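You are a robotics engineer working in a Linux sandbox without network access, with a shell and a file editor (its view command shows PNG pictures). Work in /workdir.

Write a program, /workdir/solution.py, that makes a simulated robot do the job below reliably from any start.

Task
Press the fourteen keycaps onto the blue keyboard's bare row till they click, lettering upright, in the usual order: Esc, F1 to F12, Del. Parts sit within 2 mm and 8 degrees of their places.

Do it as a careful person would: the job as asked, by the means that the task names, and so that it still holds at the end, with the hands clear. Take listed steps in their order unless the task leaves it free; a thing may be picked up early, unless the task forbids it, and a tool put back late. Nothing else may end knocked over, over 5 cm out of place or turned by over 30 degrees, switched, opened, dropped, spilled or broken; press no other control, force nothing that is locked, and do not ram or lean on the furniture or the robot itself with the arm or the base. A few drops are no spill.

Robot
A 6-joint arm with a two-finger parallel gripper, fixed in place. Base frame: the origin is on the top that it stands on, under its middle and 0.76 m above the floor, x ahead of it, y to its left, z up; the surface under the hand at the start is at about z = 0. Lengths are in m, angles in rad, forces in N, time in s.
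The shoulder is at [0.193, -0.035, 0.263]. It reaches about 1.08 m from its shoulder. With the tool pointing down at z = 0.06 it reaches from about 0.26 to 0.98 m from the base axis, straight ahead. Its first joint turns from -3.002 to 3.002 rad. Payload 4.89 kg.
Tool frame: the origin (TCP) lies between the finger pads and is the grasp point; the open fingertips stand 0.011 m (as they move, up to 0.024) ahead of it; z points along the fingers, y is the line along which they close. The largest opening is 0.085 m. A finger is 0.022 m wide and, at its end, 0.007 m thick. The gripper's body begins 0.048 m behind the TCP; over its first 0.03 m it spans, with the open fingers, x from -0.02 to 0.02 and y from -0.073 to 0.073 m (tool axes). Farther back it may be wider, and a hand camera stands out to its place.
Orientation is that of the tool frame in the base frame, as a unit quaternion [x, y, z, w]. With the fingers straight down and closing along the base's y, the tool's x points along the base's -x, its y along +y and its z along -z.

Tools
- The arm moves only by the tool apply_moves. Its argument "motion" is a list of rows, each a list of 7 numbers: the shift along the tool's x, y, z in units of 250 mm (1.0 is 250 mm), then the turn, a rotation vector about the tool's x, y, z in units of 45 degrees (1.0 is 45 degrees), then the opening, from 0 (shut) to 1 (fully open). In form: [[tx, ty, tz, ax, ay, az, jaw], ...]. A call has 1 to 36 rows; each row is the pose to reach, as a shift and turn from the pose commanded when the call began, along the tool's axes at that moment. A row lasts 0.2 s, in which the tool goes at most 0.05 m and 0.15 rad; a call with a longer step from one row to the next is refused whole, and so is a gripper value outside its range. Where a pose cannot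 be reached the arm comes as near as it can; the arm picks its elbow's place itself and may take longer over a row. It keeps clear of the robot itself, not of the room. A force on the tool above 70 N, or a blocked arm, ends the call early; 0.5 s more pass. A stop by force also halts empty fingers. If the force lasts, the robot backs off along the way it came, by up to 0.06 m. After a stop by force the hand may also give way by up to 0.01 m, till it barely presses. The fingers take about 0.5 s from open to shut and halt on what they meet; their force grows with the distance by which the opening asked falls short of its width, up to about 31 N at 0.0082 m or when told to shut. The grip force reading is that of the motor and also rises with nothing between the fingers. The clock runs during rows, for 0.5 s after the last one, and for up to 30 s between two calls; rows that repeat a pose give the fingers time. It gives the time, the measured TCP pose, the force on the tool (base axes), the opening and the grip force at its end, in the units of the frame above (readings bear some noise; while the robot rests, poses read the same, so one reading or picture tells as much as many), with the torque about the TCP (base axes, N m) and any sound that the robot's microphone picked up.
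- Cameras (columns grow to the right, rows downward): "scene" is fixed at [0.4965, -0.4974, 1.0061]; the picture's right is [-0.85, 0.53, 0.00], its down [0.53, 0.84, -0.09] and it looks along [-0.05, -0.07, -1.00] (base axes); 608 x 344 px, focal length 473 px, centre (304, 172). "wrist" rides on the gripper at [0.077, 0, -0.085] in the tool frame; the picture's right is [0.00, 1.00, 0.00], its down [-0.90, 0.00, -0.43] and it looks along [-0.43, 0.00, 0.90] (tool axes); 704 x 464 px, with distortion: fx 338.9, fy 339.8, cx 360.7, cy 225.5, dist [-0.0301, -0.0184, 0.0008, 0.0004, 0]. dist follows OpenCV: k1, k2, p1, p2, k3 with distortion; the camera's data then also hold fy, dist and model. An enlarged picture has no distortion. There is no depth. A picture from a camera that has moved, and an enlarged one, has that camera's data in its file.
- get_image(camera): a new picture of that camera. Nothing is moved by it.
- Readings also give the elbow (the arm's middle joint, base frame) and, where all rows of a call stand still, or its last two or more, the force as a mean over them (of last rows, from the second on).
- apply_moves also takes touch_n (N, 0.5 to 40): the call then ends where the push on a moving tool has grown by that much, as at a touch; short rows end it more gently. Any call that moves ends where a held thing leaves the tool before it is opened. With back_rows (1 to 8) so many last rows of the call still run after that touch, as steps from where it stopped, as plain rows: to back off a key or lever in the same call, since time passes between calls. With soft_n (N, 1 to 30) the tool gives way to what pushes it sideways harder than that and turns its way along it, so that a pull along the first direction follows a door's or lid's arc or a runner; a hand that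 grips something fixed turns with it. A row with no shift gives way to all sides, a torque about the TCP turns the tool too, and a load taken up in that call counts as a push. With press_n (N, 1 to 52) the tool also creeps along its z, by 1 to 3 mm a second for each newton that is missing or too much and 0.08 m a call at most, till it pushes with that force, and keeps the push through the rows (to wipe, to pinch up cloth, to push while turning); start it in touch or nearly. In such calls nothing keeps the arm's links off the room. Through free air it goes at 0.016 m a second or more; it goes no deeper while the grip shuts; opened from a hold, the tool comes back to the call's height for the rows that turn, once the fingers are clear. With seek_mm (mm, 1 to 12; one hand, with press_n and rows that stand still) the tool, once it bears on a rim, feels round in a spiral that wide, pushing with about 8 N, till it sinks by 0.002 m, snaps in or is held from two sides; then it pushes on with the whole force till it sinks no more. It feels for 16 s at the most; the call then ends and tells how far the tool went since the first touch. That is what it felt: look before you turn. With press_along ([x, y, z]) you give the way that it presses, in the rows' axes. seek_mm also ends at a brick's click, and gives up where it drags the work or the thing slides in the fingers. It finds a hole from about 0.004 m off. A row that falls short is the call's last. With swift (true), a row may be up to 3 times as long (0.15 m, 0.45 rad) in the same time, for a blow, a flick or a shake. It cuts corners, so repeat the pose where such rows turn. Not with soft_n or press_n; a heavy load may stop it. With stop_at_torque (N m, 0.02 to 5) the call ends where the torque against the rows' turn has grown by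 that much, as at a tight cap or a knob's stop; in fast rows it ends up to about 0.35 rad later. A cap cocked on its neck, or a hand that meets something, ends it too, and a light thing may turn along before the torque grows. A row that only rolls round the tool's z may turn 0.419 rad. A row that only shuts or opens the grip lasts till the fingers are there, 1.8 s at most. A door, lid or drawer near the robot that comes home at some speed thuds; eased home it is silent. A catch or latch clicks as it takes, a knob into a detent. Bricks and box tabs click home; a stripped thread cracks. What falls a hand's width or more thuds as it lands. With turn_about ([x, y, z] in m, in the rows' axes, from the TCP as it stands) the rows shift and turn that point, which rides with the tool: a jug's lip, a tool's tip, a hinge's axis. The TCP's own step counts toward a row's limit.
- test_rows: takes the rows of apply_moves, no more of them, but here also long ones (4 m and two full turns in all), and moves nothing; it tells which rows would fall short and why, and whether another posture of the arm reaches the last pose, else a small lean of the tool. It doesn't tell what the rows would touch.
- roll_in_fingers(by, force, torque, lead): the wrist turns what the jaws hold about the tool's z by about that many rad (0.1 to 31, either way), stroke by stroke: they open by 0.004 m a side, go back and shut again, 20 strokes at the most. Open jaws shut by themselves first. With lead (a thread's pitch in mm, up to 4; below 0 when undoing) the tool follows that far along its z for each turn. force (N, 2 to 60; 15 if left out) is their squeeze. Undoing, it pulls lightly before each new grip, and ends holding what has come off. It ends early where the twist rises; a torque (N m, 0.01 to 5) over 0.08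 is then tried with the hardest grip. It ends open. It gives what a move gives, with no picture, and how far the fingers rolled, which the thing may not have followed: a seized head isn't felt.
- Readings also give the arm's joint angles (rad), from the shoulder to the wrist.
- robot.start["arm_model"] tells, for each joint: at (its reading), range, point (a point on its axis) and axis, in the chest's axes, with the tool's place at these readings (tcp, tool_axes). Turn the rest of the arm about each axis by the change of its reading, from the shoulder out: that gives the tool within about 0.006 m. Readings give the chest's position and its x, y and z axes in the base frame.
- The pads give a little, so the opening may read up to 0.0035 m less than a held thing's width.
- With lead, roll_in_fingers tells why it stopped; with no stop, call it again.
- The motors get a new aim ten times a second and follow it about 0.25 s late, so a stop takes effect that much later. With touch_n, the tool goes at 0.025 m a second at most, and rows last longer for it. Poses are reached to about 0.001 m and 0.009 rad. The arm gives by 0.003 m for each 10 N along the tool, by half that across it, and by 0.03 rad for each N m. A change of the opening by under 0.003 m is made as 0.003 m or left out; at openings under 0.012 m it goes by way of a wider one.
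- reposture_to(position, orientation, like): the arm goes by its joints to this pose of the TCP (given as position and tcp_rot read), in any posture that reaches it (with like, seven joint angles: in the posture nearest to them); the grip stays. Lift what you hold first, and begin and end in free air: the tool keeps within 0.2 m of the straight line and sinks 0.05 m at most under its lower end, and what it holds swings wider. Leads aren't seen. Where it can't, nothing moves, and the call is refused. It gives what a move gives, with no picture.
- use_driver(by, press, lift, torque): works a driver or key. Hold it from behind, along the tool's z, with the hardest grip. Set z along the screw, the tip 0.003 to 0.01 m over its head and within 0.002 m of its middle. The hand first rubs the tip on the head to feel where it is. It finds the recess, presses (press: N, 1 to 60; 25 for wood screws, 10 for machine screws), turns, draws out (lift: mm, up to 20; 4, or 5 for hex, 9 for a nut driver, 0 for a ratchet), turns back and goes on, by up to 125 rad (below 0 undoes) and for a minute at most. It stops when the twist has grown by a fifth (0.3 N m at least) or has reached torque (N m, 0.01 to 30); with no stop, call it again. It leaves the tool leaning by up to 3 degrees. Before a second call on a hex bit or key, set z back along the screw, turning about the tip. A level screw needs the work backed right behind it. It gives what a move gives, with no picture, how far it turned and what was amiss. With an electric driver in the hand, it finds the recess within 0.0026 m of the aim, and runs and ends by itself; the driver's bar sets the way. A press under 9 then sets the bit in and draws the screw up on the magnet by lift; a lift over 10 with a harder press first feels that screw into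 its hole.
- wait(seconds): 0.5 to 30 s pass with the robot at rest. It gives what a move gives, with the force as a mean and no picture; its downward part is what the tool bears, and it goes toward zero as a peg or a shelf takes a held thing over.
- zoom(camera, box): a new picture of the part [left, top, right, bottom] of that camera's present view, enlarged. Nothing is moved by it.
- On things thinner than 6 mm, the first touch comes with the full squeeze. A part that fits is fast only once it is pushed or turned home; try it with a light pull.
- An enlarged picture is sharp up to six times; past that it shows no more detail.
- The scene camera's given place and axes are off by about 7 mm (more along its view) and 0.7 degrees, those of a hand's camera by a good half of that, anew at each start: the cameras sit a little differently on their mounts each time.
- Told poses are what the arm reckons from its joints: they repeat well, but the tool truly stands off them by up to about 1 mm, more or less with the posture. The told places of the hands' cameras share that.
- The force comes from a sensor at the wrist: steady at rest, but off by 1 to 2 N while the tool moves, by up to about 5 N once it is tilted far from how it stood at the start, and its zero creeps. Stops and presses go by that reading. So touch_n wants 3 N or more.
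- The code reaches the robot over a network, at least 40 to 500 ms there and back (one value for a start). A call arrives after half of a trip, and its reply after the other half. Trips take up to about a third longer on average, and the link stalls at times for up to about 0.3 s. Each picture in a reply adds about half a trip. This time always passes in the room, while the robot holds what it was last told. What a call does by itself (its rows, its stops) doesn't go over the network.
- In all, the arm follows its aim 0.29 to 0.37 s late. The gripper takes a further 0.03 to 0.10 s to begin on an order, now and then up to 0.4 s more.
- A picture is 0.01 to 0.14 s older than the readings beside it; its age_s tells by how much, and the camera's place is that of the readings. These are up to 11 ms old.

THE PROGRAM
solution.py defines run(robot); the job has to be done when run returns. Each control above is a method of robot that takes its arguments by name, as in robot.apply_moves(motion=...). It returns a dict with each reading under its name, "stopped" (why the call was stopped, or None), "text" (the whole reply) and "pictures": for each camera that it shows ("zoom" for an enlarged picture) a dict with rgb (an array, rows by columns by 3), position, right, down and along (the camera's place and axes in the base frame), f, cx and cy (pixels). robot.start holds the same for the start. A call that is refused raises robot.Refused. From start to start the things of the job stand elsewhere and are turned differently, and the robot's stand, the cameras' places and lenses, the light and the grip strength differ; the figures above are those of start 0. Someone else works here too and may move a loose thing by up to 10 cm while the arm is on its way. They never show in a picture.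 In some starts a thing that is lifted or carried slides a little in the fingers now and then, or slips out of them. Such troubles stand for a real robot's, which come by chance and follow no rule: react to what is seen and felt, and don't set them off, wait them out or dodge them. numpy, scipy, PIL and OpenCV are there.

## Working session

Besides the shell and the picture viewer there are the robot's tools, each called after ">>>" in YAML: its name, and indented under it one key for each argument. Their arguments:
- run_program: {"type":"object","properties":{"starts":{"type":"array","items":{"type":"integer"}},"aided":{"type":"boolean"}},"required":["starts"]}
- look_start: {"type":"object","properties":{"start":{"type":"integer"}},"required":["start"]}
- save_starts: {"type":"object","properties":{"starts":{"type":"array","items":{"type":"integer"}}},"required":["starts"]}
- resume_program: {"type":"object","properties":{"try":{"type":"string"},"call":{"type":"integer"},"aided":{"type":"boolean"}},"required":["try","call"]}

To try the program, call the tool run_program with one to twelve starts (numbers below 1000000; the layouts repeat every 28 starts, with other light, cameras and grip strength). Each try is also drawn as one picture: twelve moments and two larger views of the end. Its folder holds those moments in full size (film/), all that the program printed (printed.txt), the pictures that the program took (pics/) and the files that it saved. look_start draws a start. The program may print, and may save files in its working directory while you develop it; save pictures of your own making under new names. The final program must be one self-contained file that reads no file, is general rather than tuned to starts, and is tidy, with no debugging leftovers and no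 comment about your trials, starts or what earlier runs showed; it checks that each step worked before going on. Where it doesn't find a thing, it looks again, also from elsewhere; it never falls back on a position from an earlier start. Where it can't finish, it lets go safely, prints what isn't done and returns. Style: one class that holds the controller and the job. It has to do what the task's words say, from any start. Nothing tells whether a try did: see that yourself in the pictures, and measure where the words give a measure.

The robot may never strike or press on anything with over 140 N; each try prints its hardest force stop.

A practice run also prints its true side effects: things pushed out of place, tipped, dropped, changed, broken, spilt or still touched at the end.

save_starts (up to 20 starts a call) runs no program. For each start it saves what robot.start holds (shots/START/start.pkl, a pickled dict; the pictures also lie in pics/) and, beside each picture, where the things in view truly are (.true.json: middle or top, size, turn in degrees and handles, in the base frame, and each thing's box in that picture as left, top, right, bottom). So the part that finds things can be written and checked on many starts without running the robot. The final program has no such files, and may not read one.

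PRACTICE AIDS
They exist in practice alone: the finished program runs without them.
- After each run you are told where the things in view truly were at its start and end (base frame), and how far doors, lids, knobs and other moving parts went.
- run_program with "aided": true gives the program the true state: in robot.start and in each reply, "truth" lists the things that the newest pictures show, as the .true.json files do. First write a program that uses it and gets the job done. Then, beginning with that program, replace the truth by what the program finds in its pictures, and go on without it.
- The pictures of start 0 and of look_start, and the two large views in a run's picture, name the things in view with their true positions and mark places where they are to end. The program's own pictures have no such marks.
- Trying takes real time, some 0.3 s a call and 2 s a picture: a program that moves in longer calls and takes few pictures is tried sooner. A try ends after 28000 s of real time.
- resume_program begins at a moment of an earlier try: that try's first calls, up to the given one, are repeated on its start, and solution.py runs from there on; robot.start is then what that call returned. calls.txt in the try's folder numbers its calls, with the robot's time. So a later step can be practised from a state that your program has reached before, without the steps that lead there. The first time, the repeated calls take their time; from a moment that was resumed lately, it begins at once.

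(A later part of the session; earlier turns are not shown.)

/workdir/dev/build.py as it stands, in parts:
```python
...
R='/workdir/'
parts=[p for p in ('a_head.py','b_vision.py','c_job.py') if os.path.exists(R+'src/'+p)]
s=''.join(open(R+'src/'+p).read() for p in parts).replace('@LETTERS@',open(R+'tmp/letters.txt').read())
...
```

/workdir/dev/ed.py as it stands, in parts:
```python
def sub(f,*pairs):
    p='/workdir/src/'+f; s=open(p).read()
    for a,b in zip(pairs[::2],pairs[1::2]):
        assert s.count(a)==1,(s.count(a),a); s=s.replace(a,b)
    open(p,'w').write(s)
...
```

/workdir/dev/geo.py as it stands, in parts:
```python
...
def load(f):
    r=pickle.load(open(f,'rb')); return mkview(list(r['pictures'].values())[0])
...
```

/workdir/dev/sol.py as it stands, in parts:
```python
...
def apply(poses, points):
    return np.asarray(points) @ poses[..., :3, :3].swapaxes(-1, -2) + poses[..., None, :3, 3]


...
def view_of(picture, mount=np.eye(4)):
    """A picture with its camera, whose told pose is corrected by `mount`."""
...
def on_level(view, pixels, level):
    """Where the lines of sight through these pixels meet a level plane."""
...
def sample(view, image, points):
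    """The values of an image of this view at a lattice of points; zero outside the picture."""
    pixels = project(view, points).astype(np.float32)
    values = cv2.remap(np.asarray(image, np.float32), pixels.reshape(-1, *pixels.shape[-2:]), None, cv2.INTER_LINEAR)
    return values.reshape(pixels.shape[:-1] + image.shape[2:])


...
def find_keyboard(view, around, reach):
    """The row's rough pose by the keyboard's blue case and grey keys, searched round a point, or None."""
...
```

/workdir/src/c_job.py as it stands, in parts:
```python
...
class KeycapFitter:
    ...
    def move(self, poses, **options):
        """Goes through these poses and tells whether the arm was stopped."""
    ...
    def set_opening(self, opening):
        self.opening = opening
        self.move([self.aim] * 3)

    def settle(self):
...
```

```bash
cd /workdir/dev; cat > e6.py <<'EOF'
from ed import *
sub('c_job.py','''        self.opening = opening
        self.move([self.aim] * 3)
''','''        """A stop by force halts the fingers, so then they are told again."""
        self.opening = opening
        for _ in range(3):
            if not self.move([self.aim] * 3):
                return
''')
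EOF
python3 e6.py; cd ..; python3 dev/build.py; awk 'length>120' solution.py | wc -l; grep -n "_log\|open(\|pickle\|truth" solution.py; python3 -c "import solution"; python3 -m pyflakes solution.py 2>&1 | head; wc solution.py; cp solution.py dev/final_v3.py; cat src/b_vision.py
```

```text
0
python3.13: No module named pyflakes
 1324  8018 69218 solution.py
# ---------------------------------------------------------------------------------- pictures

def view_of(picture, mount=np.eye(4)):
    """A picture with its camera, whose told pose is corrected by `mount`."""
    axes = Rotation.from_matrix(np.column_stack([picture[key] for key in ('right', 'down', 'along')]))
    told = pose(picture['position'], axes.as_rotvec())
    lens = np.array([[picture['f'], 0, picture['cx'] - 0.5],
                     [0, picture.get('fy', picture['f']), picture['cy'] - 0.5], [0, 0, 1]])
    return SimpleNamespace(image=np.asarray(picture['rgb'], np.float32), told=told, pose=told @ mount,
                           lens=lens, distortion=np.array(picture.get('dist', np.zeros(5)), float))


def project(view, points):
    local = apply(inv(view.pose), points)
    x, y = np.moveaxis(local[..., :2] / np.maximum(local[..., 2:], 1e-3), -1, 0)
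    k1, k2, p1, p2, k3 = view.distortion
    square = np.minimum(x * x + y * y, 2.0)
    gain = 1 + square * (k1 + square * (k2 + square * k3))
    bent = np.stack([x * gain + 2 * p1 * x * y + p2 * (square + 2 * x * x),
                     y * gain + 2 * p2 * x * y + p1 * (square + 2 * y * y)], -1)
    return bent * view.lens.diagonal()[:2] + view.lens[:2, 2]


def on_level(view, pixels, level):
    """Where the lines of sight through these pixels meet a level plane."""
    if len(pixels) == 0:
        return np.zeros((0, 3))
    flat = cv2.undistortPoints(np.array(pixels, float)[:, None], view.lens, view.distortion)[:, 0]
    rays = np.c_[flat, np.ones(len(flat))] @ view.pose[:3, :3].T
    return place_of(view.pose) + rays * (level - view.pose[2, 3]) / np.minimum(rays[:, 2:], -1e-3)


def sample(view, image, points):
    """The values of an image of this view at a lattice of points; zero outside the picture."""
    pixels = project(view, points).astype(np.float32)
    values = cv2.remap(np.asarray(image, np.float32), pixels.reshape(-1, *pixels.shape[-2:]), None, cv2.INTER_LINEAR)
    return values.reshape(pixels.shape[:-1] + image.shape[2:])


def pixels_per_metre(view, point):
    return view.lens[0, 0] / max(apply(inv(view.pose), [point])[0, 2], 0.05)


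def channels(view, blur=0.8):
    return np.moveaxis(cv2.GaussianBlur(view.image, (0, 0), blur) + 4, -1, 0)


def blobs(view, mask, level, least, most):
    """The pixel centres of the mask's patches that lie whole in the picture and have such areas (m2)."""
    _, _, stats, centres = cv2.connectedComponentsWithStats(mask.astype(np.uint8))
    whole = (stats[:, :2] > 0).all(1) & (stats[:, :2] + stats[:, 2:4] < mask.shape[::-1]).all(1)
    whole &= stats[:, 4] > 8
    areas = stats[whole, 4] / [pixels_per_metre(view, p) ** 2 for p in on_level(view, centres[whole], level)]
    return centres[whole][(areas > least) & (areas < most)]


def warmth_of(view):
    """How far each pixel tends to red rather than blue, and how bright it is."""
    red, green, blue = channels(view)
    return np.log(red / blue), green


def largest_part(mask):
    """The largest patch of a mask, together with those that lie close by it."""
    parts, _ = ndimage.label(ndimage.binary_opening(mask, iterations=2))
    mask = (parts > 0) & (np.bincount(parts.ravel())[parts] > 400)
    parts, _ = ndimage.label(ndimage.binary_dilation(mask, iterations=10))
    return parts * mask == 1 + np.bincount(parts[mask], minlength=2)[1:].argmax()


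def find_wood(view):
    """Which pixels show the wooden desk; none if too little of it shows."""
    red, green, blue = channels(view)
    warmth, _ = warmth_of(view)
    brown = (red > 1.06 * green) & (red < 1.6 * green) & (red > 45)
    wood = largest_part(brown & (warmth > np.median(warmth) + 0.25))
    if wood.sum() < 3000:
        return np.zeros_like(wood)
    grey = np.median(warmth[~wood])
    return largest_part(brown & (warmth > grey + 0.65 * (np.median(warmth[wood]) - grey)))


def find_desk(view, level):
    """The desk in a picture, or None.

    Its sides are told apart by its width and by the robot's plate, which lies wholly on the desk or
    on the bench beside it. Gives a frame with y from the wall toward the bench and x toward the open
    end, the box that the desk fills in that frame, and whether both its long sides show.
    """
    wood = find_wood(view)
    if not wood.any():
        return None
    outline = np.argwhere(wood & ~ndimage.binary_erosion(wood))[:, ::-1]
    inner = ((outline > 2) & (outline < np.array(wood.shape[::-1]) - 3)).all(1)
    outward = ring(1440).reshape(4, -1, 3)
    depth = outward @ on_level(view, outline, level).T
    reach = np.quantile(depth, 0.98, axis=-1)
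    edge = (np.exp(-((depth - reach[..., None]) / 0.006) ** 2) * inner).sum(-1)
    square = np.sqrt(edge).sum(0).argmax()
    outward, reach, edge = outward[:, square], reach[:, square], edge[:, square]

    wall, front, bench = np.add.outer(range(3), range(4)) % 4
    plate = STAND[0, 1, 1]
    doubts = np.maximum([reach[wall] + reach[bench] - DESK_WIDTH - 0.05, plate - abs(DESK_WIDTH - reach[wall]),
                         plate - reach[wall], plate + reach[front] - DESK_LENGTH, -reach[front]], 0)
    best = np.argmax(reach[front] - 10 * doubts.sum(0))
    wall, front, bench = wall[best], front[best], bench[best]

    clearer, other = sorted((wall, bench), key=lambda side: -edge[side])
    if edge[clearer] < 30:
        return None
    whole = edge[wall] * edge[bench] > 30 ** 2 and abs(reach[wall] + reach[bench] - DESK_WIDTH) < 0.07
    if not whole:
        reach[other] = DESK_WIDTH - reach[clearer]
    box = np.array([reach[front] - DESK_LENGTH, reach[front], -reach[wall], reach[bench]])
    return SimpleNamespace(pose=spin(np.arctan2(outward[front, 1], outward[front, 0])), box=box, whole=whole)


def find_keyboard(view, around, reach):
    """The row's rough pose by the keyboard's blue case and grey keys, searched round a point, or None."""
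    red, green, blue = channels(view)
    cell, size = 0.004, 111
    points = around + lattice(2 * int(reach / cell) + size, cell)
    colours = np.dstack([(blue > 1.15 * green) & (blue > 1.35 * red), red < 1.4 * blue])
    seen = sample(view, colours, points - UP * (ROW_HEIGHT - CASE_HEIGHT))
    best, found = 0.45, None
    for turned in spin(np.radians(np.arange(0, 360, 3))):
        local = apply(inv(turned), lattice(size, cell))
        keys = within(local, KEYS)
        case = within(local, CASE) & ~keys
        rest = within(local, CASE, 0.02) & ~case
        model = np.dstack([case / case.sum() - rest / rest.sum(), 0.35 * keys / keys.sum()])
        scores = cv2.matchTemplate(seen, model.astype(np.float32), cv2.TM_CCORR)
        _, score, _, (column, line) = cv2.minMaxLoc(scores)
        if score > best:
            best, found = score, pose(points[line + size // 2, column + size // 2]) @ turned
    return found


def find_stems(view, level):
    """The pixels of the red stems of bare switches."""
    red, green, blue = channels(view, 0.6)
    redness = np.minimum(red - green, red - 2 * green + blue) / (red + 15)
    return blobs(view, ndimage.binary_fill_holes(redness > 0.22), level, 20e-6, 110e-6)


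def match_stems(view, row, bare):
    """Pairs the stems in view with the bare seats of a row that is known roughly.

    Gives the row that fits them best, the seats' numbers and the stems' pixels.
    """
    pixels = find_stems(view, row[2, 3])
    pixels = pixels[(pixels[:, 1] < FINGER_LINE) | (abs(pixels[:, 0] - view.lens[0, 2]) > 130)]
    best, pairs = 0.5, (row, np.zeros(0, int), np.zeros((0, 2)))
    for rise, angle in itertools.product(np.linspace(-0.03, 0.03, 13), np.linspace(-0.08, 0.08, 11)):
        trial = lifted(row, rise) @ spin(angle)
        local = apply(inv(trial), on_level(view, pixels, trial[2, 3]))
        offsets = (local[:, 0] + 1j * local[:, 1])[:, None] - SEATS[bare]
        for shift in offsets[abs(offsets) < 0.035]:
            misses = abs(offsets - shift)
            score = np.maximum(1 - (misses.min(0) / 0.005) ** 2, 0).sum()
            score -= 10 * abs(shift) + 10 * abs(rise) + abs(angle)
            if score > best:
                hit = misses.min(0) < 0.004
                best = score
                pairs = trial @ pose((shift.real, shift.imag, 0)), np.array(bare)[hit], pixels[misses.argmin(0)[hit]]
    return pairs


def ink_of(view, point):
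    """How much darker than their surroundings the thin strokes in a picture are."""
    scale = pixels_per_metre(view, point)
    green = cv2.GaussianBlur(view.image[..., 1], (0, 0), max(0.7, 0.0001 * scale)) + 4
    brush = cv2.getStructuringElement(cv2.MORPH_ELLIPSE, (2 * round(0.0013 * scale) + 1,) * 2)
    return 1 - green / cv2.morphologyEx(green, cv2.MORPH_CLOSE, brush)


def standard(patches, blur):
    patches = ndimage.gaussian_filter(patches * INKED, blur, axes=(-2, -1)).reshape(*patches.shape[:-2], -1)
    patches = patches - patches.mean(-1, keepdims=True)
    return patches / np.maximum(patches.std(-1, keepdims=True), 0.05)


def align_lettering(view, ink, cap, number, slack):
    """Refines a cap's pose by its lettering; `slack` is how far it may tilt about its x and y."""
    nudge = np.array([1e-4, 1e-4, 4e-4, 0.02, 0.02, 0.02])
    trials = pose(*np.split(np.vstack([np.zeros(6), np.diag(nudge)]), 2, axis=1))
    firmness = (nudge / [0.02, 0.02, 0.01, *slack, 1.0]) ** 2
    top, grid = cap @ pose(UP * CAP_HEIGHT), lattice(44, LETTER_CELL).reshape(-1, 3)
    moved = np.zeros(6)
    for blur in (2.0, 2.0, 2.0, 1.3, 1.3, 1.3, 0.8, 0.8, 0.8, 0.8):
        wanted = standard(LETTERS[number], blur)
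        seen = standard(sample(view, ink, apply(top @ trials, grid).reshape(-1, 44, 44, 3)), blur)
        slope = seen[1:] - seen[0]
        step = np.linalg.solve(0.1 * slope @ slope.T + np.diag(firmness),
                               0.1 * slope @ (wanted - seen[0]) - firmness * moved)
        step /= max(1, abs(step).max() / 10)
        moved += step
        top = top @ pose(*np.split(step * nudge, 2))
    return SimpleNamespace(number=number, pose=top @ pose(-UP * CAP_HEIGHT), score=(wanted * seen[0]).mean())


def drawn_to(view, cap, height):
    """A reading is least sure along the line of sight: draws it toward a likely height of the cap's foot."""
    ray = apply(cap, [UP * CAP_HEIGHT])[0] - place_of(view.pose)
    miss = height - cap[2, 3]
    return pose(0.7 * miss * ray / ray[2]) @ cap if abs(miss) < 0.0035 else cap


def read_cap(view, guess, slack=(0.002, 0.002), turns=np.arange(36) * np.pi / 18, numbers=range(len(LABELS))):
    """The best reading of a cap that lies near `guess` and about as tilted: number, pose and score."""
    def coarse(patch):
        return cv2.GaussianBlur(cv2.resize(patch, None, fx=0.5, fy=0.5, interpolation=cv2.INTER_AREA), (0, 0), 0.7)

    ink = ink_of(view, place_of(guess))
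    small = {number: coarse(LETTERS[number])[1:-1] for number in numbers}
    grid = lattice(112, LETTER_CELL) + UP * CAP_HEIGHT
    peaks = []
    for frame in guess @ spin(turns):
        patch = coarse(sample(view, ink, apply(frame, grid)))
        patch[::2, ::2] += 0.05
        for number, letters in small.items():
            _, score, _, (column, line) = cv2.minMaxLoc(cv2.matchTemplate(patch, letters, cv2.TM_CCOEFF_NORMED))
            peaks.append((score, number, frame, 2 * LETTER_CELL * np.array([column - 17, 18 - line, 0])))
    _, number, frame, offset = max(peaks, key=lambda peak: peak[0])
    readings = [align_lettering(view, ink, frame @ pose(offset), number, slack)]
    seen = standard(sample(view, ink, apply(readings[0].pose, lattice(44, LETTER_CELL) + UP * CAP_HEIGHT)), 0.8)
    for rival in np.argsort(standard(LETTERS, 0.8) @ seen)[-4:]:
        if rival != number and rival in numbers:
            readings.append(align_lettering(view, ink, frame @ pose(offset), rival, slack))
    return max(readings, key=lambda reading: reading.score)


def read_tumbled(view, place, ledges):
    """The best fit of a cap that lies on its top or its side, near a place and on one of these levels.

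    The face that it turns up is pale, the rest of its outline may be so too, and its socket is dark.
    """
    cell, eye = 0.0005, place_of(view.pose)
    pale = sample(view, cv2.GaussianBlur(view.image.min(-1), (0, 0), 1.5) + 4, place + lattice(101, cell))
    pale = np.clip(pale / np.quantile(pale[34:-34, 34:-34], 0.85), 0.55, 0.85)
    pale[::2, ::2] += 0.01
    points = np.vstack([CORNERS, CORNERS[:4] / 3]) * (0.975, 0.975, 1)
    on_side = np.pi / 2 + np.arctan2((CAP_FOOT - CAP_TOP) / 2, CAP_HEIGHT)
    ways = [(np.pi, [0, 1, 2, 3], 18), (on_side, [1, 2, 6, 5], 72)]
    fits = []
    for (tilt, face, turns), ledge in itertools.product(ways, ledges):
        lying = spin(tilt, (0, 1, 0)) @ pose(-UP * CAP_HEIGHT / 2)
        rise = ledge - apply(lying, CORNERS)[:, 2].min() - place[2]
        for cap in pose(place + rise * (place - eye) / (place - eye)[2]) @ spin(np.arange(turns) * np.pi / 36) @ lying:
            rays = apply(cap, points) - eye
            cells = (eye + rays * (place - eye)[2] / rays[:, 2:] - place)[:, :2] * (1, -1) / cell + 50
            corner = cells.min(0) - 5
            cells = np.round(8 * (cells - corner)).astype(np.int32)
            for shade in (0, 0.5, 1):
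                model = np.zeros(np.minimum(cells.max(0)[::-1] // 8 + 6, 90), np.float32)
                parts = [(cells[:8], shade), (cells[face], 1), (cells[8:], 0)]
                for part, value in parts[:2 + (cap[:3, 2] @ rays[0] > 0)]:
                    cv2.fillConvexPoly(model, cv2.convexHull(part), value, shift=3)
                _, score, _, found = cv2.minMaxLoc(cv2.matchTemplate(pale, model, cv2.TM_CCOEFF_NORMED))
                shift = pose((*(found - corner) * (cell, -cell), 0))
                fits.append(SimpleNamespace(number=TUMBLED, pose=shift @ cap, score=score))
    return max(fits, key=lambda fit: fit.score)
```

>>> run_program:
  starts: [2016,2020,2023,2026,2029,2031,2034,2036,2038,2041]
  aided: false

```text
start 2016: the program ran to its end; ended at 767 s after 451 calls; force stops 0; side effects: none; picture: runs/059_start2016/film.png
truly, at the start (base frame, m): blue keyboard middle [0.36, -0.698, -0.003], turned 124.0 degrees; keycap middle [0.503, -0.407, -0.014], turned 44.0 degrees; keycap middle [0.715, -0.77, -0.014], turned -113.0 degrees; keycap middle [0.535, -0.434, -0.014], turned 16.0 degrees; keycap middle [0.539, -0.611, -0.01], turned -83.0 degrees; keycap middle [0.623, -0.74, -0.01], turned -17.0 degrees; keycap middle [0.583, -0.462, -0.014], turned 70.0 degrees; keycap middle [0.476, -0.51, -0.01], turned -47.0 degrees; keycap middle [0.663, -0.559, -0.014], turned -40.0 degrees; keycap middle [0.521, -0.5, -0.01], turned 160.0 degrees; keycap middle [0.7, -0.622, -0.014], turned 110.0 degrees; keycap middle [0.609, -0.54, -0.014], turned 106.0 degrees; keycap middle [0.397, -0.497, -0.01], turned 139.0 degrees; keycap middle [0.586, -0.827, -0.014], turned 48.0 degrees; keycap middle [0.459, -0.571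, -0.01], turned -145.0 degrees; drying tray middle [0.434, -0.492, -0.016], turned 139.0 degrees
truly, at the end (base frame, m): blue keyboard middle [0.36, -0.698, -0.003], turned 124.0 degrees; keycap middle [0.394, -0.848, 0.01], turned 123.0 degrees; keycap middle [0.378, -0.824, 0.01], turned 124.0 degrees; keycap middle [0.368, -0.808, 0.01], turned 120.0 degrees; keycap middle [0.357, -0.792, 0.01], turned 124.0 degrees; keycap middle [0.347, -0.776, 0.01], turned 123.0 degrees; keycap middle [0.331, -0.752, 0.01], turned 126.0 degrees; keycap middle [0.32, -0.736, 0.01], turned 124.0 degrees; keycap middle [0.31, -0.721, 0.01], turned 124.0 degrees; keycap middle [0.299, -0.705, 0.01], turned 126.0 degrees; keycap middle [0.283, -0.681, 0.01], turned 121.0 degrees; keycap middle [0.273, -0.665, 0.01], turned 123.0 degrees; keycap middle [0.262, -0.649, 0.01], turned 124.0 degrees; keycap middle [0.252, -0.633, 0.01], turned 123.0 degrees; keycap middle [0.236, -0.61, 0.01], turned 124.0 degrees; drying tray middle [0.434, -0.492, -0.016], turned 139.0 degrees
All fourteen caps clicked into place.

start 2020: the program ran to its end; ended at 939 s after 460 calls; force stops 0; side effects: none; picture: runs/059_start2020/film.png
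truly, at the start (base frame, m): blue keyboard middle [0.347, -0.023, 0.017], turned 90.0 degrees; keycap middle [0.484, 0.024, 0.01], turned -156.0 degrees; keycap middle [0.532, 0.024, 0.01], turned 174.0 degrees; keycap middle [0.536, -0.078, 0.01], turned 7.0 degrees; keycap middle [0.607, -0.156, 0.006], turned 101.0 degrees; keycap middle [0.602, 0.164, 0.006], turned -105.0 degrees; keycap middle [0.414, 0.191, 0.006], turned 65.0 degrees; keycap middle [0.612, -0.261, 0.006], turned 57.0 degrees; keycap middle [0.248, -0.216, 0.006], turned 16.0 degrees; keycap middle [0.523, 0.07, 0.01], turned -37.0 degrees; keycap middle [0.635, 0.016, 0.006], turned 53.0 degrees; keycap middle [0.561, -0.303, 0.006], turned -37.0 degrees; keycap middle [0.62, -0.075, 0.006], turned -49.0 degrees; keycap middle [0.422, -0.215, 0.006], turned 154.0 degrees; keycap middle [0.479, -0.063, 0.01], turned -150.0 degrees; cracked phone middle [0.312, 0.325, 0.024], turned 174.0 degrees
truly, at the end (base frame, m): blue keyboard middle [0.347, -0.023, 0.017], turned 90.0 degrees; keycap middle [0.293, -0.166, 0.03], turned 90.0 degrees; keycap middle [0.293, -0.138, 0.03], turned 90.0 degrees; keycap middle [0.293, -0.119, 0.03], turned 90.0 degrees; keycap middle [0.293, -0.1, 0.03], turned 90.0 degrees; keycap middle [0.293, -0.081, 0.03], turned 90.0 degrees; keycap middle [0.293, -0.052, 0.03], turned 90.0 degrees; keycap middle [0.293, -0.033, 0.03], turned 90.0 degrees; keycap middle [0.293, -0.014, 0.03], turned 90.0 degrees; keycap middle [0.293, 0.005, 0.03], turned 90.0 degrees; keycap middle [0.293, 0.034, 0.03], turned 90.0 degrees; keycap middle [0.293, 0.053, 0.03], turned 90.0 degrees; keycap middle [0.293, 0.072, 0.03], turned 90.0 degrees; keycap middle [0.293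, 0.091, 0.03], turned 90.0 degrees; keycap middle [0.293, 0.119, 0.03], turned 90.0 degrees; drying tray middle [0.508, 0.092, 0.004], turned 90.0 degrees
Esc: the fingers did not shut on it
Esc: it does not lie where it was thought to
All fourteen caps clicked into place.

start 2023: the program ran to its end; ended at 840 s after 476 calls; force stops 0; side effects: none; picture: runs/059_start2023/film.png
truly, at the start (base frame, m): blue keyboard middle [0.803, -0.194, -0.003], turned 3.0 degrees; keycap middle [0.535, 0.112, -0.014], turned 67.0 degrees; keycap middle [0.989, 0.065, -0.014], turned 176.0 degrees; keycap middle [0.998, -0.083, -0.014], turned 92.0 degrees; keycap middle [0.65, -0.003, -0.01], turned -149.0 degrees; keycap middle [0.7, 0.115, -0.014], turned -117.0 degrees; keycap middle [0.771, 0.02, -0.01], turned -155.0 degrees; keycap middle [0.868, 0.111, -0.014], turned -128.0 degrees; keycap middle [0.926, 0.106, -0.014], turned 73.0 degrees; keycap middle [0.75, 0.121, -0.014], turned -133.0 degrees; keycap middle [0.549, -0.172, -0.014], turned 3.0 degrees; keycap middle [1.008, -0.019, -0.014], turned 168.0 degrees; keycap middle [0.837, 0.042, -0.01], turned 4.0 degrees; keycap middle [0.592, 0.133, -0.014], turned -131.0 degrees; keycap middle [0.638, 0.119, -0.014], turned 158.0 degrees; warming plate dial middle [0.322, -0.263, 0.03], turned to -90.0 degrees (shut -90.0, open 90.0)
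truly, at the end (base frame, m): blue keyboard middle [0.803, -0.194, -0.003], turned 3.0 degrees; keycap middle [0.658, -0.147, 0.01], turned 3.0 degrees; keycap middle [0.686, -0.146, 0.01], turned 3.0 degrees; keycap middle [0.705, -0.145, 0.01], turned 3.0 degrees; keycap middle [0.724, -0.144, 0.01], turned 3.0 degrees; keycap middle [0.743, -0.143, 0.01], turned 4.0 degrees; keycap middle [0.772, -0.141, 0.01], turned 4.0 degrees; keycap middle [0.791, -0.14, 0.01], turned 3.0 degrees; keycap middle [0.81, -0.139, 0.01], turned 4.0 degrees; keycap middle [0.829, -0.138, 0.01], turned 3.0 degrees; keycap middle [0.858, -0.136, 0.01], turned 3.0 degrees; keycap middle [0.877, -0.135, 0.01], turned 1.0 degrees; keycap middle [0.896, -0.134, 0.01], turned 3.0 degrees; keycap middle [0.915, -0.133, 0.01], turned 2.0 degrees; keycap middle [0.943, -0.132, 0.01], turned 3.0 degrees; drying tray middle [0.852, 0.008, -0.016], turned -180.0 degrees
truly, parts that move: warming plate dial turns from -90 (shut) to 90 (open) degrees: -90 at the start, -90 to -90 on the way, -90 at the end
All fourteen caps clicked into place.

start 2026: the program ran to its end; ended at 776 s after 472 calls; force stops 0; side effects: none; picture: runs/059_start2026/film.png
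truly, at the start (base frame, m): blue keyboard middle [0.673, 0.288, -0.003], turned 78.0 degrees; keycap middle [0.429, 0.239, -0.014], turned -29.0 degrees; keycap middle [0.55, 0.706, -0.014], turned -102.0 degrees; keycap middle [0.55, 0.497, -0.01], turned 79.0 degrees; keycap middle [0.457, 0.452, -0.01], turned 145.0 degrees; keycap middle [0.444, 0.413, -0.01], turned 92.0 degrees; keycap middle [0.249, 0.373, -0.014], turned 67.0 degrees; keycap middle [0.376, 0.363, -0.01], turned -139.0 degrees; keycap middle [0.413, 0.608, -0.014], turned 67.0 degrees; keycap middle [0.523, 0.627, -0.014], turned 143.0 degrees; keycap middle [0.715, 0.622, -0.014], turned 78.0 degrees; keycap middle [0.647, 0.603, -0.01], turned 169.0 degrees; keycap middle [0.264, 0.426, -0.014], turned 132.0 degrees; keycap middle [0.485, 0.601, -0.014], turned 129.0 degrees; keycap middle [0.445, 0.558, -0.014], turned -3.0 degrees; cracked phone middle [0.363, 0.097, 0.004], turned -51.0 degrees
truly, at the end (base frame, m): blue keyboard middle [0.673, 0.288, -0.003], turned 78.0 degrees; keycap middle [0.591, 0.159, 0.01], turned 78.0 degrees; keycap middle [0.597, 0.187, 0.01], turned 78.0 degrees; keycap middle [0.6, 0.206, 0.01], turned 79.0 degrees; keycap middle [0.604, 0.225, 0.01], turned 78.0 degrees; keycap middle [0.608, 0.243, 0.01], turned 78.0 degrees; keycap middle [0.614, 0.271, 0.01], turned 78.0 degrees; keycap middle [0.618, 0.29, 0.01], turned 77.0 degrees; keycap middle [0.622, 0.308, 0.01], turned 79.0 degrees; keycap middle [0.626, 0.327, 0.01], turned 78.0 degrees; keycap middle [0.632, 0.355, 0.01], turned 78.0 degrees; keycap middle [0.636, 0.374, 0.01], turned 78.0 degrees; keycap middle [0.64, 0.392, 0.01], turned 77.0 degrees; keycap middle [0.644, 0.411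, 0.01], turned 76.0 degrees; keycap middle [0.649, 0.439, 0.01], turned 78.0 degrees; drying tray middle [0.58, 0.543, -0.016], turned -136.0 degrees
F5: the fingers did not shut on it
F6: it does not lie where it was thought to
All fourteen caps clicked into place.

start 2029: the program ran to its end; ended at 800 s after 482 calls; force stops 0; side effects: none; picture: runs/059_start2029/film.png
truly, at the start (base frame, m): blue keyboard middle [0.329, -0.072, 0.017], turned 91.0 degrees; keycap middle [0.605, 0.177, 0.006], turned 167.0 degrees; keycap middle [0.508, 0.051, 0.01], turned 127.0 degrees; keycap middle [0.534, -0.182, 0.01], turned 177.0 degrees; keycap middle [0.609, -0.014, 0.006], turned -41.0 degrees; keycap middle [0.612, 0.094, 0.006], turned 85.0 degrees; keycap middle [0.502, -0.033, 0.006], turned 166.0 degrees; keycap middle [0.616, -0.115, 0.006], turned -146.0 degrees; keycap middle [0.319, -0.303, 0.006], turned -113.0 degrees; keycap middle [0.548, -0.078, 0.01], turned -73.0 degrees; keycap middle [0.612, -0.073, 0.006], turned 81.0 degrees; keycap middle [0.614, -0.188, 0.006], turned 71.0 degrees; keycap middle [0.352, 0.138, 0.006], turned -75.0 degrees; keycap middle [0.361, -0.276, 0.006], turned -19.0 degrees; keycap middle [0.474, 0.21, 0.006], turned 173.0 degrees; drying tray middle [0.508, -0.152, 0.004], turned 90.0 degrees
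truly, at the end (base frame, m): blue keyboard middle [0.329, -0.073, 0.017], turned 91.0 degrees; keycap middle [0.278, -0.217, 0.03], turned 91.0 degrees; keycap middle [0.278, -0.188, 0.03], turned 91.0 degrees; keycap middle [0.277, -0.169, 0.03], turned 91.0 degrees; keycap middle [0.277, -0.15, 0.03], turned 96.0 degrees; keycap middle [0.276, -0.131, 0.03], turned 91.0 degrees; keycap middle [0.276, -0.103, 0.03], turned 91.0 degrees; keycap middle [0.275, -0.084, 0.03], turned 91.0 degrees; keycap middle [0.275, -0.065, 0.03], turned 91.0 degrees; keycap middle [0.274, -0.046, 0.03], turned 91.0 degrees; keycap middle [0.273, -0.017, 0.03], turned 92.0 degrees; keycap middle [0.273, 0.002, 0.03], turned 92.0 degrees; keycap middle [0.272, 0.021, 0.03], turned 91.0 degrees; keycap middle [0.272, 0.04, 0.03], turned 92.0 degrees; keycap middle [0.271, 0.069, 0.03], turned 92.0 degrees; drying tray middle [0.508, -0.152, 0.004], turned 90.0 degrees
F1: the fingers did not shut on it
All fourteen caps clicked into place.

start 2031: the program ran to its end; ended at 1157 s after 574 calls; force stops 0; side effects: none; picture: runs/059_start2031/film.png
truly, at the start (base frame, m): blue keyboard middle [0.712, 0.377, -0.003], turned -107.0 degrees; keycap middle [0.377, 0.524, -0.014], turned 86.0 degrees; keycap middle [0.615, 0.56, -0.014], turned 61.0 degrees; keycap middle [0.544, 0.56, -0.01], turned 87.0 degrees; keycap middle [0.789, 0.657, -0.014], turned -93.0 degrees; keycap middle [0.498, 0.478, -0.01], turned 127.0 degrees; keycap middle [0.346, 0.495, -0.014], turned 47.0 degrees; keycap middle [0.57, 0.731, -0.014], turned -89.0 degrees; keycap middle [0.854, 0.543, -0.014], turned 173.0 degrees; keycap middle [0.53, 0.605, -0.01],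 turned 135.0 degrees; keycap middle [0.595, 0.765, -0.014], turned -19.0 degrees; keycap middle [0.655, 0.687, -0.01], turned -56.0 degrees; keycap middle [0.531, 0.713, -0.014], turned 65.0 degrees; keycap middle [0.84, 0.605, -0.014], turned -66.0 degrees; keycap middle [0.497, 0.67, -0.014], turned -45.0 degrees; cracked phone middle [0.469, 0.203, 0.004], turned -51.0 degrees
truly, at the end (base frame, m): blue keyboard middle [0.712, 0.377, -0.003], turned -107.0 degrees; keycap middle [0.805, 0.498, 0.01], turned -107.0 degrees; keycap middle [0.797, 0.471, 0.01], turned -107.0 degrees; keycap middle [0.791, 0.453, 0.01], turned -107.0 degrees; keycap middle [0.786, 0.434, 0.01], turned -107.0 degrees; keycap middle [0.78, 0.416, 0.01], turned -105.0 degrees; keycap middle [0.772, 0.389, 0.01], turned -104.0 degrees; keycap middle [0.767, 0.371, 0.01], turned -107.0 degrees; keycap middle [0.761, 0.352, 0.01], turned -107.0 degrees; keycap middle [0.756, 0.334, 0.01], turned -105.0 degrees; keycap middle [0.747, 0.307, 0.01], turned -107.0 degrees; keycap middle [0.742, 0.289, 0.01], turned -107.0 degrees; keycap middle [0.736, 0.27, 0.01], turned -107.0 degrees; keycap middle [0.731, 0.252, 0.01], turned -108.0 degrees; keycap middle [0.722, 0.225, 0.01], turned -107.0 degrees; drying tray middle [0.495, 0.507, -0.016], turned -135.0 degrees
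F12: it slipped out of the fingers
All fourteen caps clicked into place.

start 2034: the program ran to its end; ended at 811 s after 493 calls; force stops 0; side effects: none; picture: runs/059_start2034/film.png
truly, at the start (base frame, m): blue keyboard middle [0.334, -0.021, 0.017], turned 93.0 degrees; keycap middle [0.384, 0.19, 0.006], turned 115.0 degrees; keycap middle [0.523, -0.101, 0.01], turned 162.0 degrees; keycap middle [0.614, -0.248, 0.006], turned 43.0 degrees; keycap middle [0.576, -0.028, 0.006], turned 175.0 degrees; keycap middle [0.611, -0.063, 0.006], turned 53.0 degrees; keycap middle [0.553, 0.024, 0.01], turned 131.0 degrees; keycap middle [0.515, 0.022, 0.01], turned 85.0 degrees; keycap middle [0.524, 0.096, 0.01], turned -132.0 degrees; keycap middle [0.607, 0.182, 0.006], turned 178.0 degrees; keycap middle [0.315, -0.247, 0.006], turned 94.0 degrees; keycap middle [0.5, -0.314, 0.006], turned 167.0 degrees; keycap middle [0.602, 0.061, 0.006], turned 3.0 degrees; keycap middle [0.611, 0.125, 0.006], turned 30.0 degrees; keycap middle [0.605, -0.14, 0.006], turned -63.0 degrees; drying tray middle [0.507, 0.092, 0.004], turned 90.0 degrees
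truly, at the end (base frame, m): blue keyboard middle [0.334, -0.021, 0.017], turned 93.0 degrees; keycap middle [0.288, -0.167, 0.03], turned 94.0 degrees; keycap middle [0.287, -0.138, 0.03], turned 95.0 degrees; keycap middle [0.285, -0.119, 0.03], turned 94.0 degrees; keycap middle [0.284, -0.1, 0.03], turned 93.0 degrees; keycap middle [0.283, -0.081, 0.03], turned 93.0 degrees; keycap middle [0.282, -0.052, 0.03], turned 94.0 degrees; keycap middle [0.28, -0.033, 0.03], turned 93.0 degrees; keycap middle [0.279, -0.014, 0.03], turned 93.0 degrees; keycap middle [0.278, 0.005, 0.03], turned 93.0 degrees; keycap middle [0.276, 0.033, 0.03], turned 94.0 degrees; keycap middle [0.275, 0.052, 0.03], turned 93.0 degrees; keycap middle [0.274, 0.071, 0.03], turned 94.0 degrees; keycap middle [0.273, 0.09, 0.03], turned 93.0 degrees; keycap middle [0.271, 0.119, 0.03], turned 93.0 degrees; drying tray middle [0.507, 0.092, 0.004], turned 90.0 degrees
truly, parts that move: warming plate dial turns from -90 (shut) to 90 (open) degrees: -90 at the start, -90 to -90 on the way, -90 at the end
F11: the fingers did not shut on it
F11: it does not lie where it was thought to
All fourteen caps clicked into place.

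start 2036: the program ran to its end; ended at 897 s after 579 calls; force stops 0; side effects: none; picture: runs/059_start2036/film.png
truly, at the start (base frame, m): blue keyboard middle [0.666, 0.278, -0.003], turned 44.0 degrees; keycap middle [0.433, 0.216, -0.014], turned 55.0 degrees; keycap middle [0.724, 0.628, -0.014], turned -49.0 degrees; keycap middle [0.588, 0.391, -0.014], turned -95.0 degrees; keycap middle [0.405, 0.481, -0.014], turned 167.0 degrees; keycap middle [0.476, 0.383, -0.01], turned 155.0 degrees; keycap middle [0.637, 0.437, -0.014], turned -22.0 degrees; keycap middle [0.442, 0.438, -0.01], turned -126.0 degrees; keycap middle [0.359, 0.436, -0.014], turned -64.0 degrees; keycap middle [0.552, 0.327, -0.014], turned 24.0 degrees; keycap middle [0.589, 0.666, -0.014], turned 107.0 degrees; keycap middle [0.496, 0.555, -0.014], turned 152.0 degrees; keycap middle [0.293, 0.375, -0.014], turned 150.0 degrees; keycap middle [0.499, 0.271, -0.014], turned -133.0 degrees; keycap middle [0.441, 0.543, -0.014], turned -143.0 degrees; cracked phone middle [0.398, 0.062, 0.004], turned -51.0 degrees
truly, at the end (base frame, m): blue keyboard middle [0.666, 0.278, -0.003], turned 44.0 degrees; keycap middle [0.525, 0.218, 0.01], turned 44.0 degrees; keycap middle [0.546, 0.238, 0.01], turned 44.0 degrees; keycap middle [0.559, 0.251, 0.01], turned 44.0 degrees; keycap middle [0.573, 0.264, 0.01], turned 49.0 degrees; keycap middle [0.587, 0.277, 0.01], turned 43.0 degrees; keycap middle [0.608, 0.297, 0.01], turned 40.0 degrees; keycap middle [0.621, 0.31, 0.01], turned 44.0 degrees; keycap middle [0.635, 0.323, 0.01], turned 44.0 degrees; keycap middle [0.649, 0.337, 0.01], turned 44.0 degrees; keycap middle [0.669, 0.356, 0.01], turned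 44.0 degrees; keycap middle [0.683, 0.37, 0.01], turned 39.0 degrees; keycap middle [0.697, 0.383, 0.01], turned 44.0 degrees; keycap middle [0.711, 0.396, 0.01], turned 44.0 degrees; keycap middle [0.731, 0.416, 0.01], turned 43.0 degrees; drying tray middle [0.424, 0.365, -0.016], turned -135.0 degrees
Esc: the fingers did not shut on it
Esc: it did not stay on its switch
F12: it slipped out of the fingers
All fourteen caps clicked into place.

start 2038: the program ran to its end; ended at 1086 s after 507 calls; force stops 0; side effects: none; picture: runs/059_start2038/film.png
truly, at the start (base frame, m): blue keyboard middle [0.767, 0.34, -0.003], turned -142.0 degrees; keycap middle [0.511, 0.436, -0.01], turned 168.0 degrees; keycap middle [0.576, 0.526, -0.01], turned -48.0 degrees; keycap middle [0.617, 0.374, -0.014], turned 83.0 degrees; keycap middle [0.558, 0.649, -0.014], turned 54.0 degrees; keycap middle [0.531, 0.268, -0.014], turned -155.0 degrees; keycap middle [0.697, 0.598, -0.01], turned -88.0 degrees; keycap middle [0.618, 0.715, -0.014], turned 135.0 degrees; keycap middle [0.719, 0.678, -0.01], turned -126.0 degrees; keycap middle [0.485, 0.599, -0.014], turned -31.0 degrees; keycap middle [0.384, 0.494, -0.014], turned 42.0 degrees; keycap middle [0.753, 0.513, -0.014], turned -36.0 degrees; keycap middle [0.35, 0.471, -0.014], turned -28.0 degrees; keycap middle [0.732, 0.716, -0.01], turned 131.0 degrees; keycap middle [0.56, 0.317, -0.014], turned -106.0 degrees; cracked phone middle [0.469, 0.132, 0.004], turned -51.0 degrees
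truly, at the end (base frame, m): blue keyboard middle [0.767, 0.34, -0.003], turned -142.0 degrees; keycap middle [0.913, 0.386, 0.01], turned -142.0 degrees; keycap middle [0.891, 0.368, 0.01], turned -145.0 degrees; keycap middle [0.876, 0.356, 0.01], turned -142.0 degrees; keycap middle [0.861, 0.345, 0.01], turned -142.0 degrees; keycap middle [0.846, 0.333, 0.01], turned -140.0 degrees; keycap middle [0.823, 0.315, 0.01], turned -142.0 degrees; keycap middle [0.808, 0.303, 0.01], turned -142.0 degrees; keycap middle [0.793, 0.292, 0.01], turned -141.0 degrees; keycap middle [0.778, 0.28, 0.01], turned -142.0 degrees; keycap middle [0.756, 0.262, 0.01], turned -142.0 degrees; keycap middle [0.741, 0.25, 0.01], turned -142.0 degrees; keycap middle [0.726, 0.239, 0.01], turned -142.0 degrees; keycap middle [0.711, 0.227, 0.01], turned -142.0 degrees; keycap middle [0.689, 0.209, 0.01], turned -141.0 degrees; drying tray middle [0.524, 0.463, -0.016], turned -134.0 degrees
Esc: it slipped out of the fingers
All fourteen caps clicked into place.

start 2041: the program ran to its end; ended at 816 s after 456 calls; force stops 0; side effects: none; picture: runs/059_start2041/film.png
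truly, at the start (base frame, m): blue keyboard middle [0.898, -0.259, -0.003], turned 166.0 degrees; keycap middle [0.611, -0.056, -0.01], turned 5.0 degrees; keycap middle [0.746, 0.082, -0.014], turned -96.0 degrees; keycap middle [0.783, 0.067, -0.014], turned -159.0 degrees; keycap middle [0.74, 0.045, -0.014], turned 62.0 degrees; keycap middle [0.727, -0.04, -0.01], turned -98.0 degrees; keycap middle [0.699, 0.073, -0.014], turned 163.0 degrees; keycap middle [0.668, -0.017, -0.01], turned 53.0 degrees; keycap middle [0.832, 0.058, -0.014], turned 148.0 degrees; keycap middle [0.631, 0.065, -0.014], turned -53.0 degrees; keycap middle [0.634, -0.186, -0.014], turned -155.0 degrees; keycap middle [0.876, 0.06, -0.014], turned -25.0 degrees; keycap middle [0.553, -0.242, -0.014], turned 82.0 degrees; keycap middle [0.978, -0.001, -0.01], turned -46.0 degrees; keycap middle [0.923, 0.062, -0.014], turned 36.0 degrees; cracked phone middle [0.425, -0.238, 0.004], turned -96.0 degrees
truly, at the end (base frame, m): blue keyboard middle [0.898, -0.259, -0.003], turned 167.0 degrees; keycap middle [1.025, -0.345, 0.01], turned 167.0 degrees; keycap middle [0.997, -0.338, 0.01], turned 167.0 degrees; keycap middle [0.978, -0.334, 0.01], turned 166.0 degrees; keycap middle [0.96, -0.329, 0.01], turned 167.0 degrees; keycap middle [0.941, -0.325, 0.01], turned 166.0 degrees; keycap middle [0.913, -0.318, 0.01], turned 167.0 degrees; keycap middle [0.895, -0.314, 0.01], turned 171.0 degrees; keycap middle [0.876, -0.309, 0.01], turned 166.0 degrees; keycap middle [0.858, -0.305, 0.01], turned 170.0 degrees; keycap middle [0.83, -0.298, 0.01], turned 170.0 degrees; keycap middle [0.811, -0.294, 0.01], turned 163.0 degrees; keycap middle [0.793, -0.289, 0.01], turned 166.0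 degrees; keycap middle [0.774, -0.285, 0.01], turned 162.0 degrees; keycap middle [0.747, -0.278, 0.01], turned 166.0 degrees; drying tray middle [0.902, -0.042, -0.016], turned 180.0 degrees
All fourteen caps clicked into place.
```

View /workdir/runs/059_start2036/film.png

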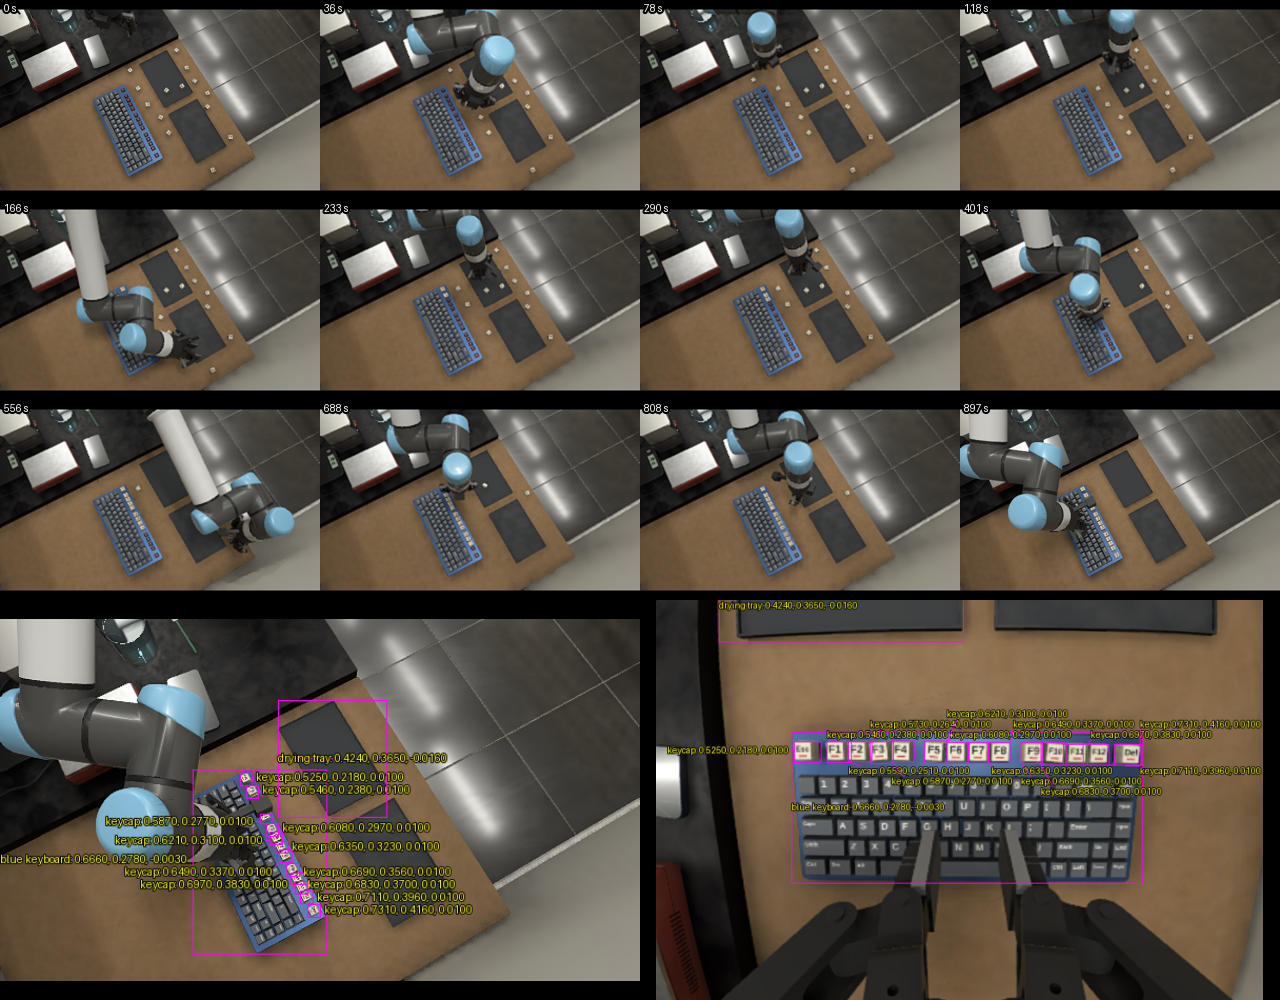

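```bash
cd /workdir; for s in 2016 2020 2036; do ls runs/059_start$s; ls runs/059_start$s/pics | tail -4; ls runs/059_start$s/film; tail -5 runs/059_start$s/calls.txt | cut -c1-200; done
```

```text
calls.txt
film
film.png
pics
printed.txt
solution.py
490_zoom.json
490_zoom.png
499_wrist.json
499_wrist.png
00_0s.png
01_35s.png
02_64s.png
03_102s.png
04_132s.png
05_184s.png
06_235s.png
07_329s.png
08_409s.png
09_565s.png
10_661s.png
11_767s.png
447 759.8 s apply_moves
448 763.8 s apply_moves
449 764.0 s get_image
450 765.7 s apply_moves
451 766.9 s apply_moves
calls.txt
film
film.png
pics
printed.txt
solution.py
501_zoom.json
501_zoom.png
512_wrist.json
512_wrist.png
00_0s.png
01_39s.png
02_75s.png
03_109s.png
04_168s.png
05_240s.png
06_302s.png
07_417s.png
08_578s.png
09_720s.png
10_842s.png
11_939s.png
456 930.1 s apply_moves
457 934.7 s apply_moves
458 935.2 s get_image
459 937.3 s apply_moves
460 938.8 s apply_moves
calls.txt
film
film.png
pics
printed.txt
solution.py
619_zoom.json
619_zoom.png
630_wrist.json
630_wrist.png
00_0s.png
01_36s.png
02_78s.png
03_118s.png
04_166s.png
05_233s.png
06_290s.png
07_401s.png
08_556s.png
09_688s.png
10_808s.png
11_897s.png
575 890.1 s apply_moves
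576 894.6 s apply_moves
577 894.7 s get_image
578 896.3 s apply_moves
579 897.4 s apply_moves
```

```bash
cd /workdir; cat > dev/rows.py <<'EOF'
import sys,glob,json,numpy as np,cv2
sys.path.insert(0,'/workdir/dev')
import sol
from PIL import Image
tiles=[]
for d in sorted(glob.glob(f'/workdir/runs/{sys.argv[1]}_start*')):
    p=sorted(glob.glob(d+'/pics/*_wrist.png'))[-1]
    j=json.load(open(p[:-4]+'.json')); j['rgb']=np.array(Image.open(p).convert('RGB'))
    v=sol.view_of(j)
    lev=0.025 if int(d.split('start')[-1])%28 in (4,13,18) else 0.005
    c=sol.on_level(v,[[360,180]],lev)[0]
    row=sol.find_keyboard(v,c,0.2)
    x,y=np.meshgrid(np.arange(-0.17,0.17,0.00027),-np.arange(-0.018,0.026,0.00027))
    pts=sol.apply(row,np.stack([x,y,0*x+0.011],-1))
    t=np.clip(sol.sample(v,v.image,pts),0,255).astype(np.uint8)[:150]
    t=np.ascontiguousarray(t); cv2.putText(t,d.split('start')[-1],(2,14),0,0.5,(255,255,0),1)
    tiles.append(t)
Image.fromarray(np.vstack(tiles)).save('/workdir/dev/o.png')
EOF
python3 dev/rows.py 059
```

```text
(no output)
```

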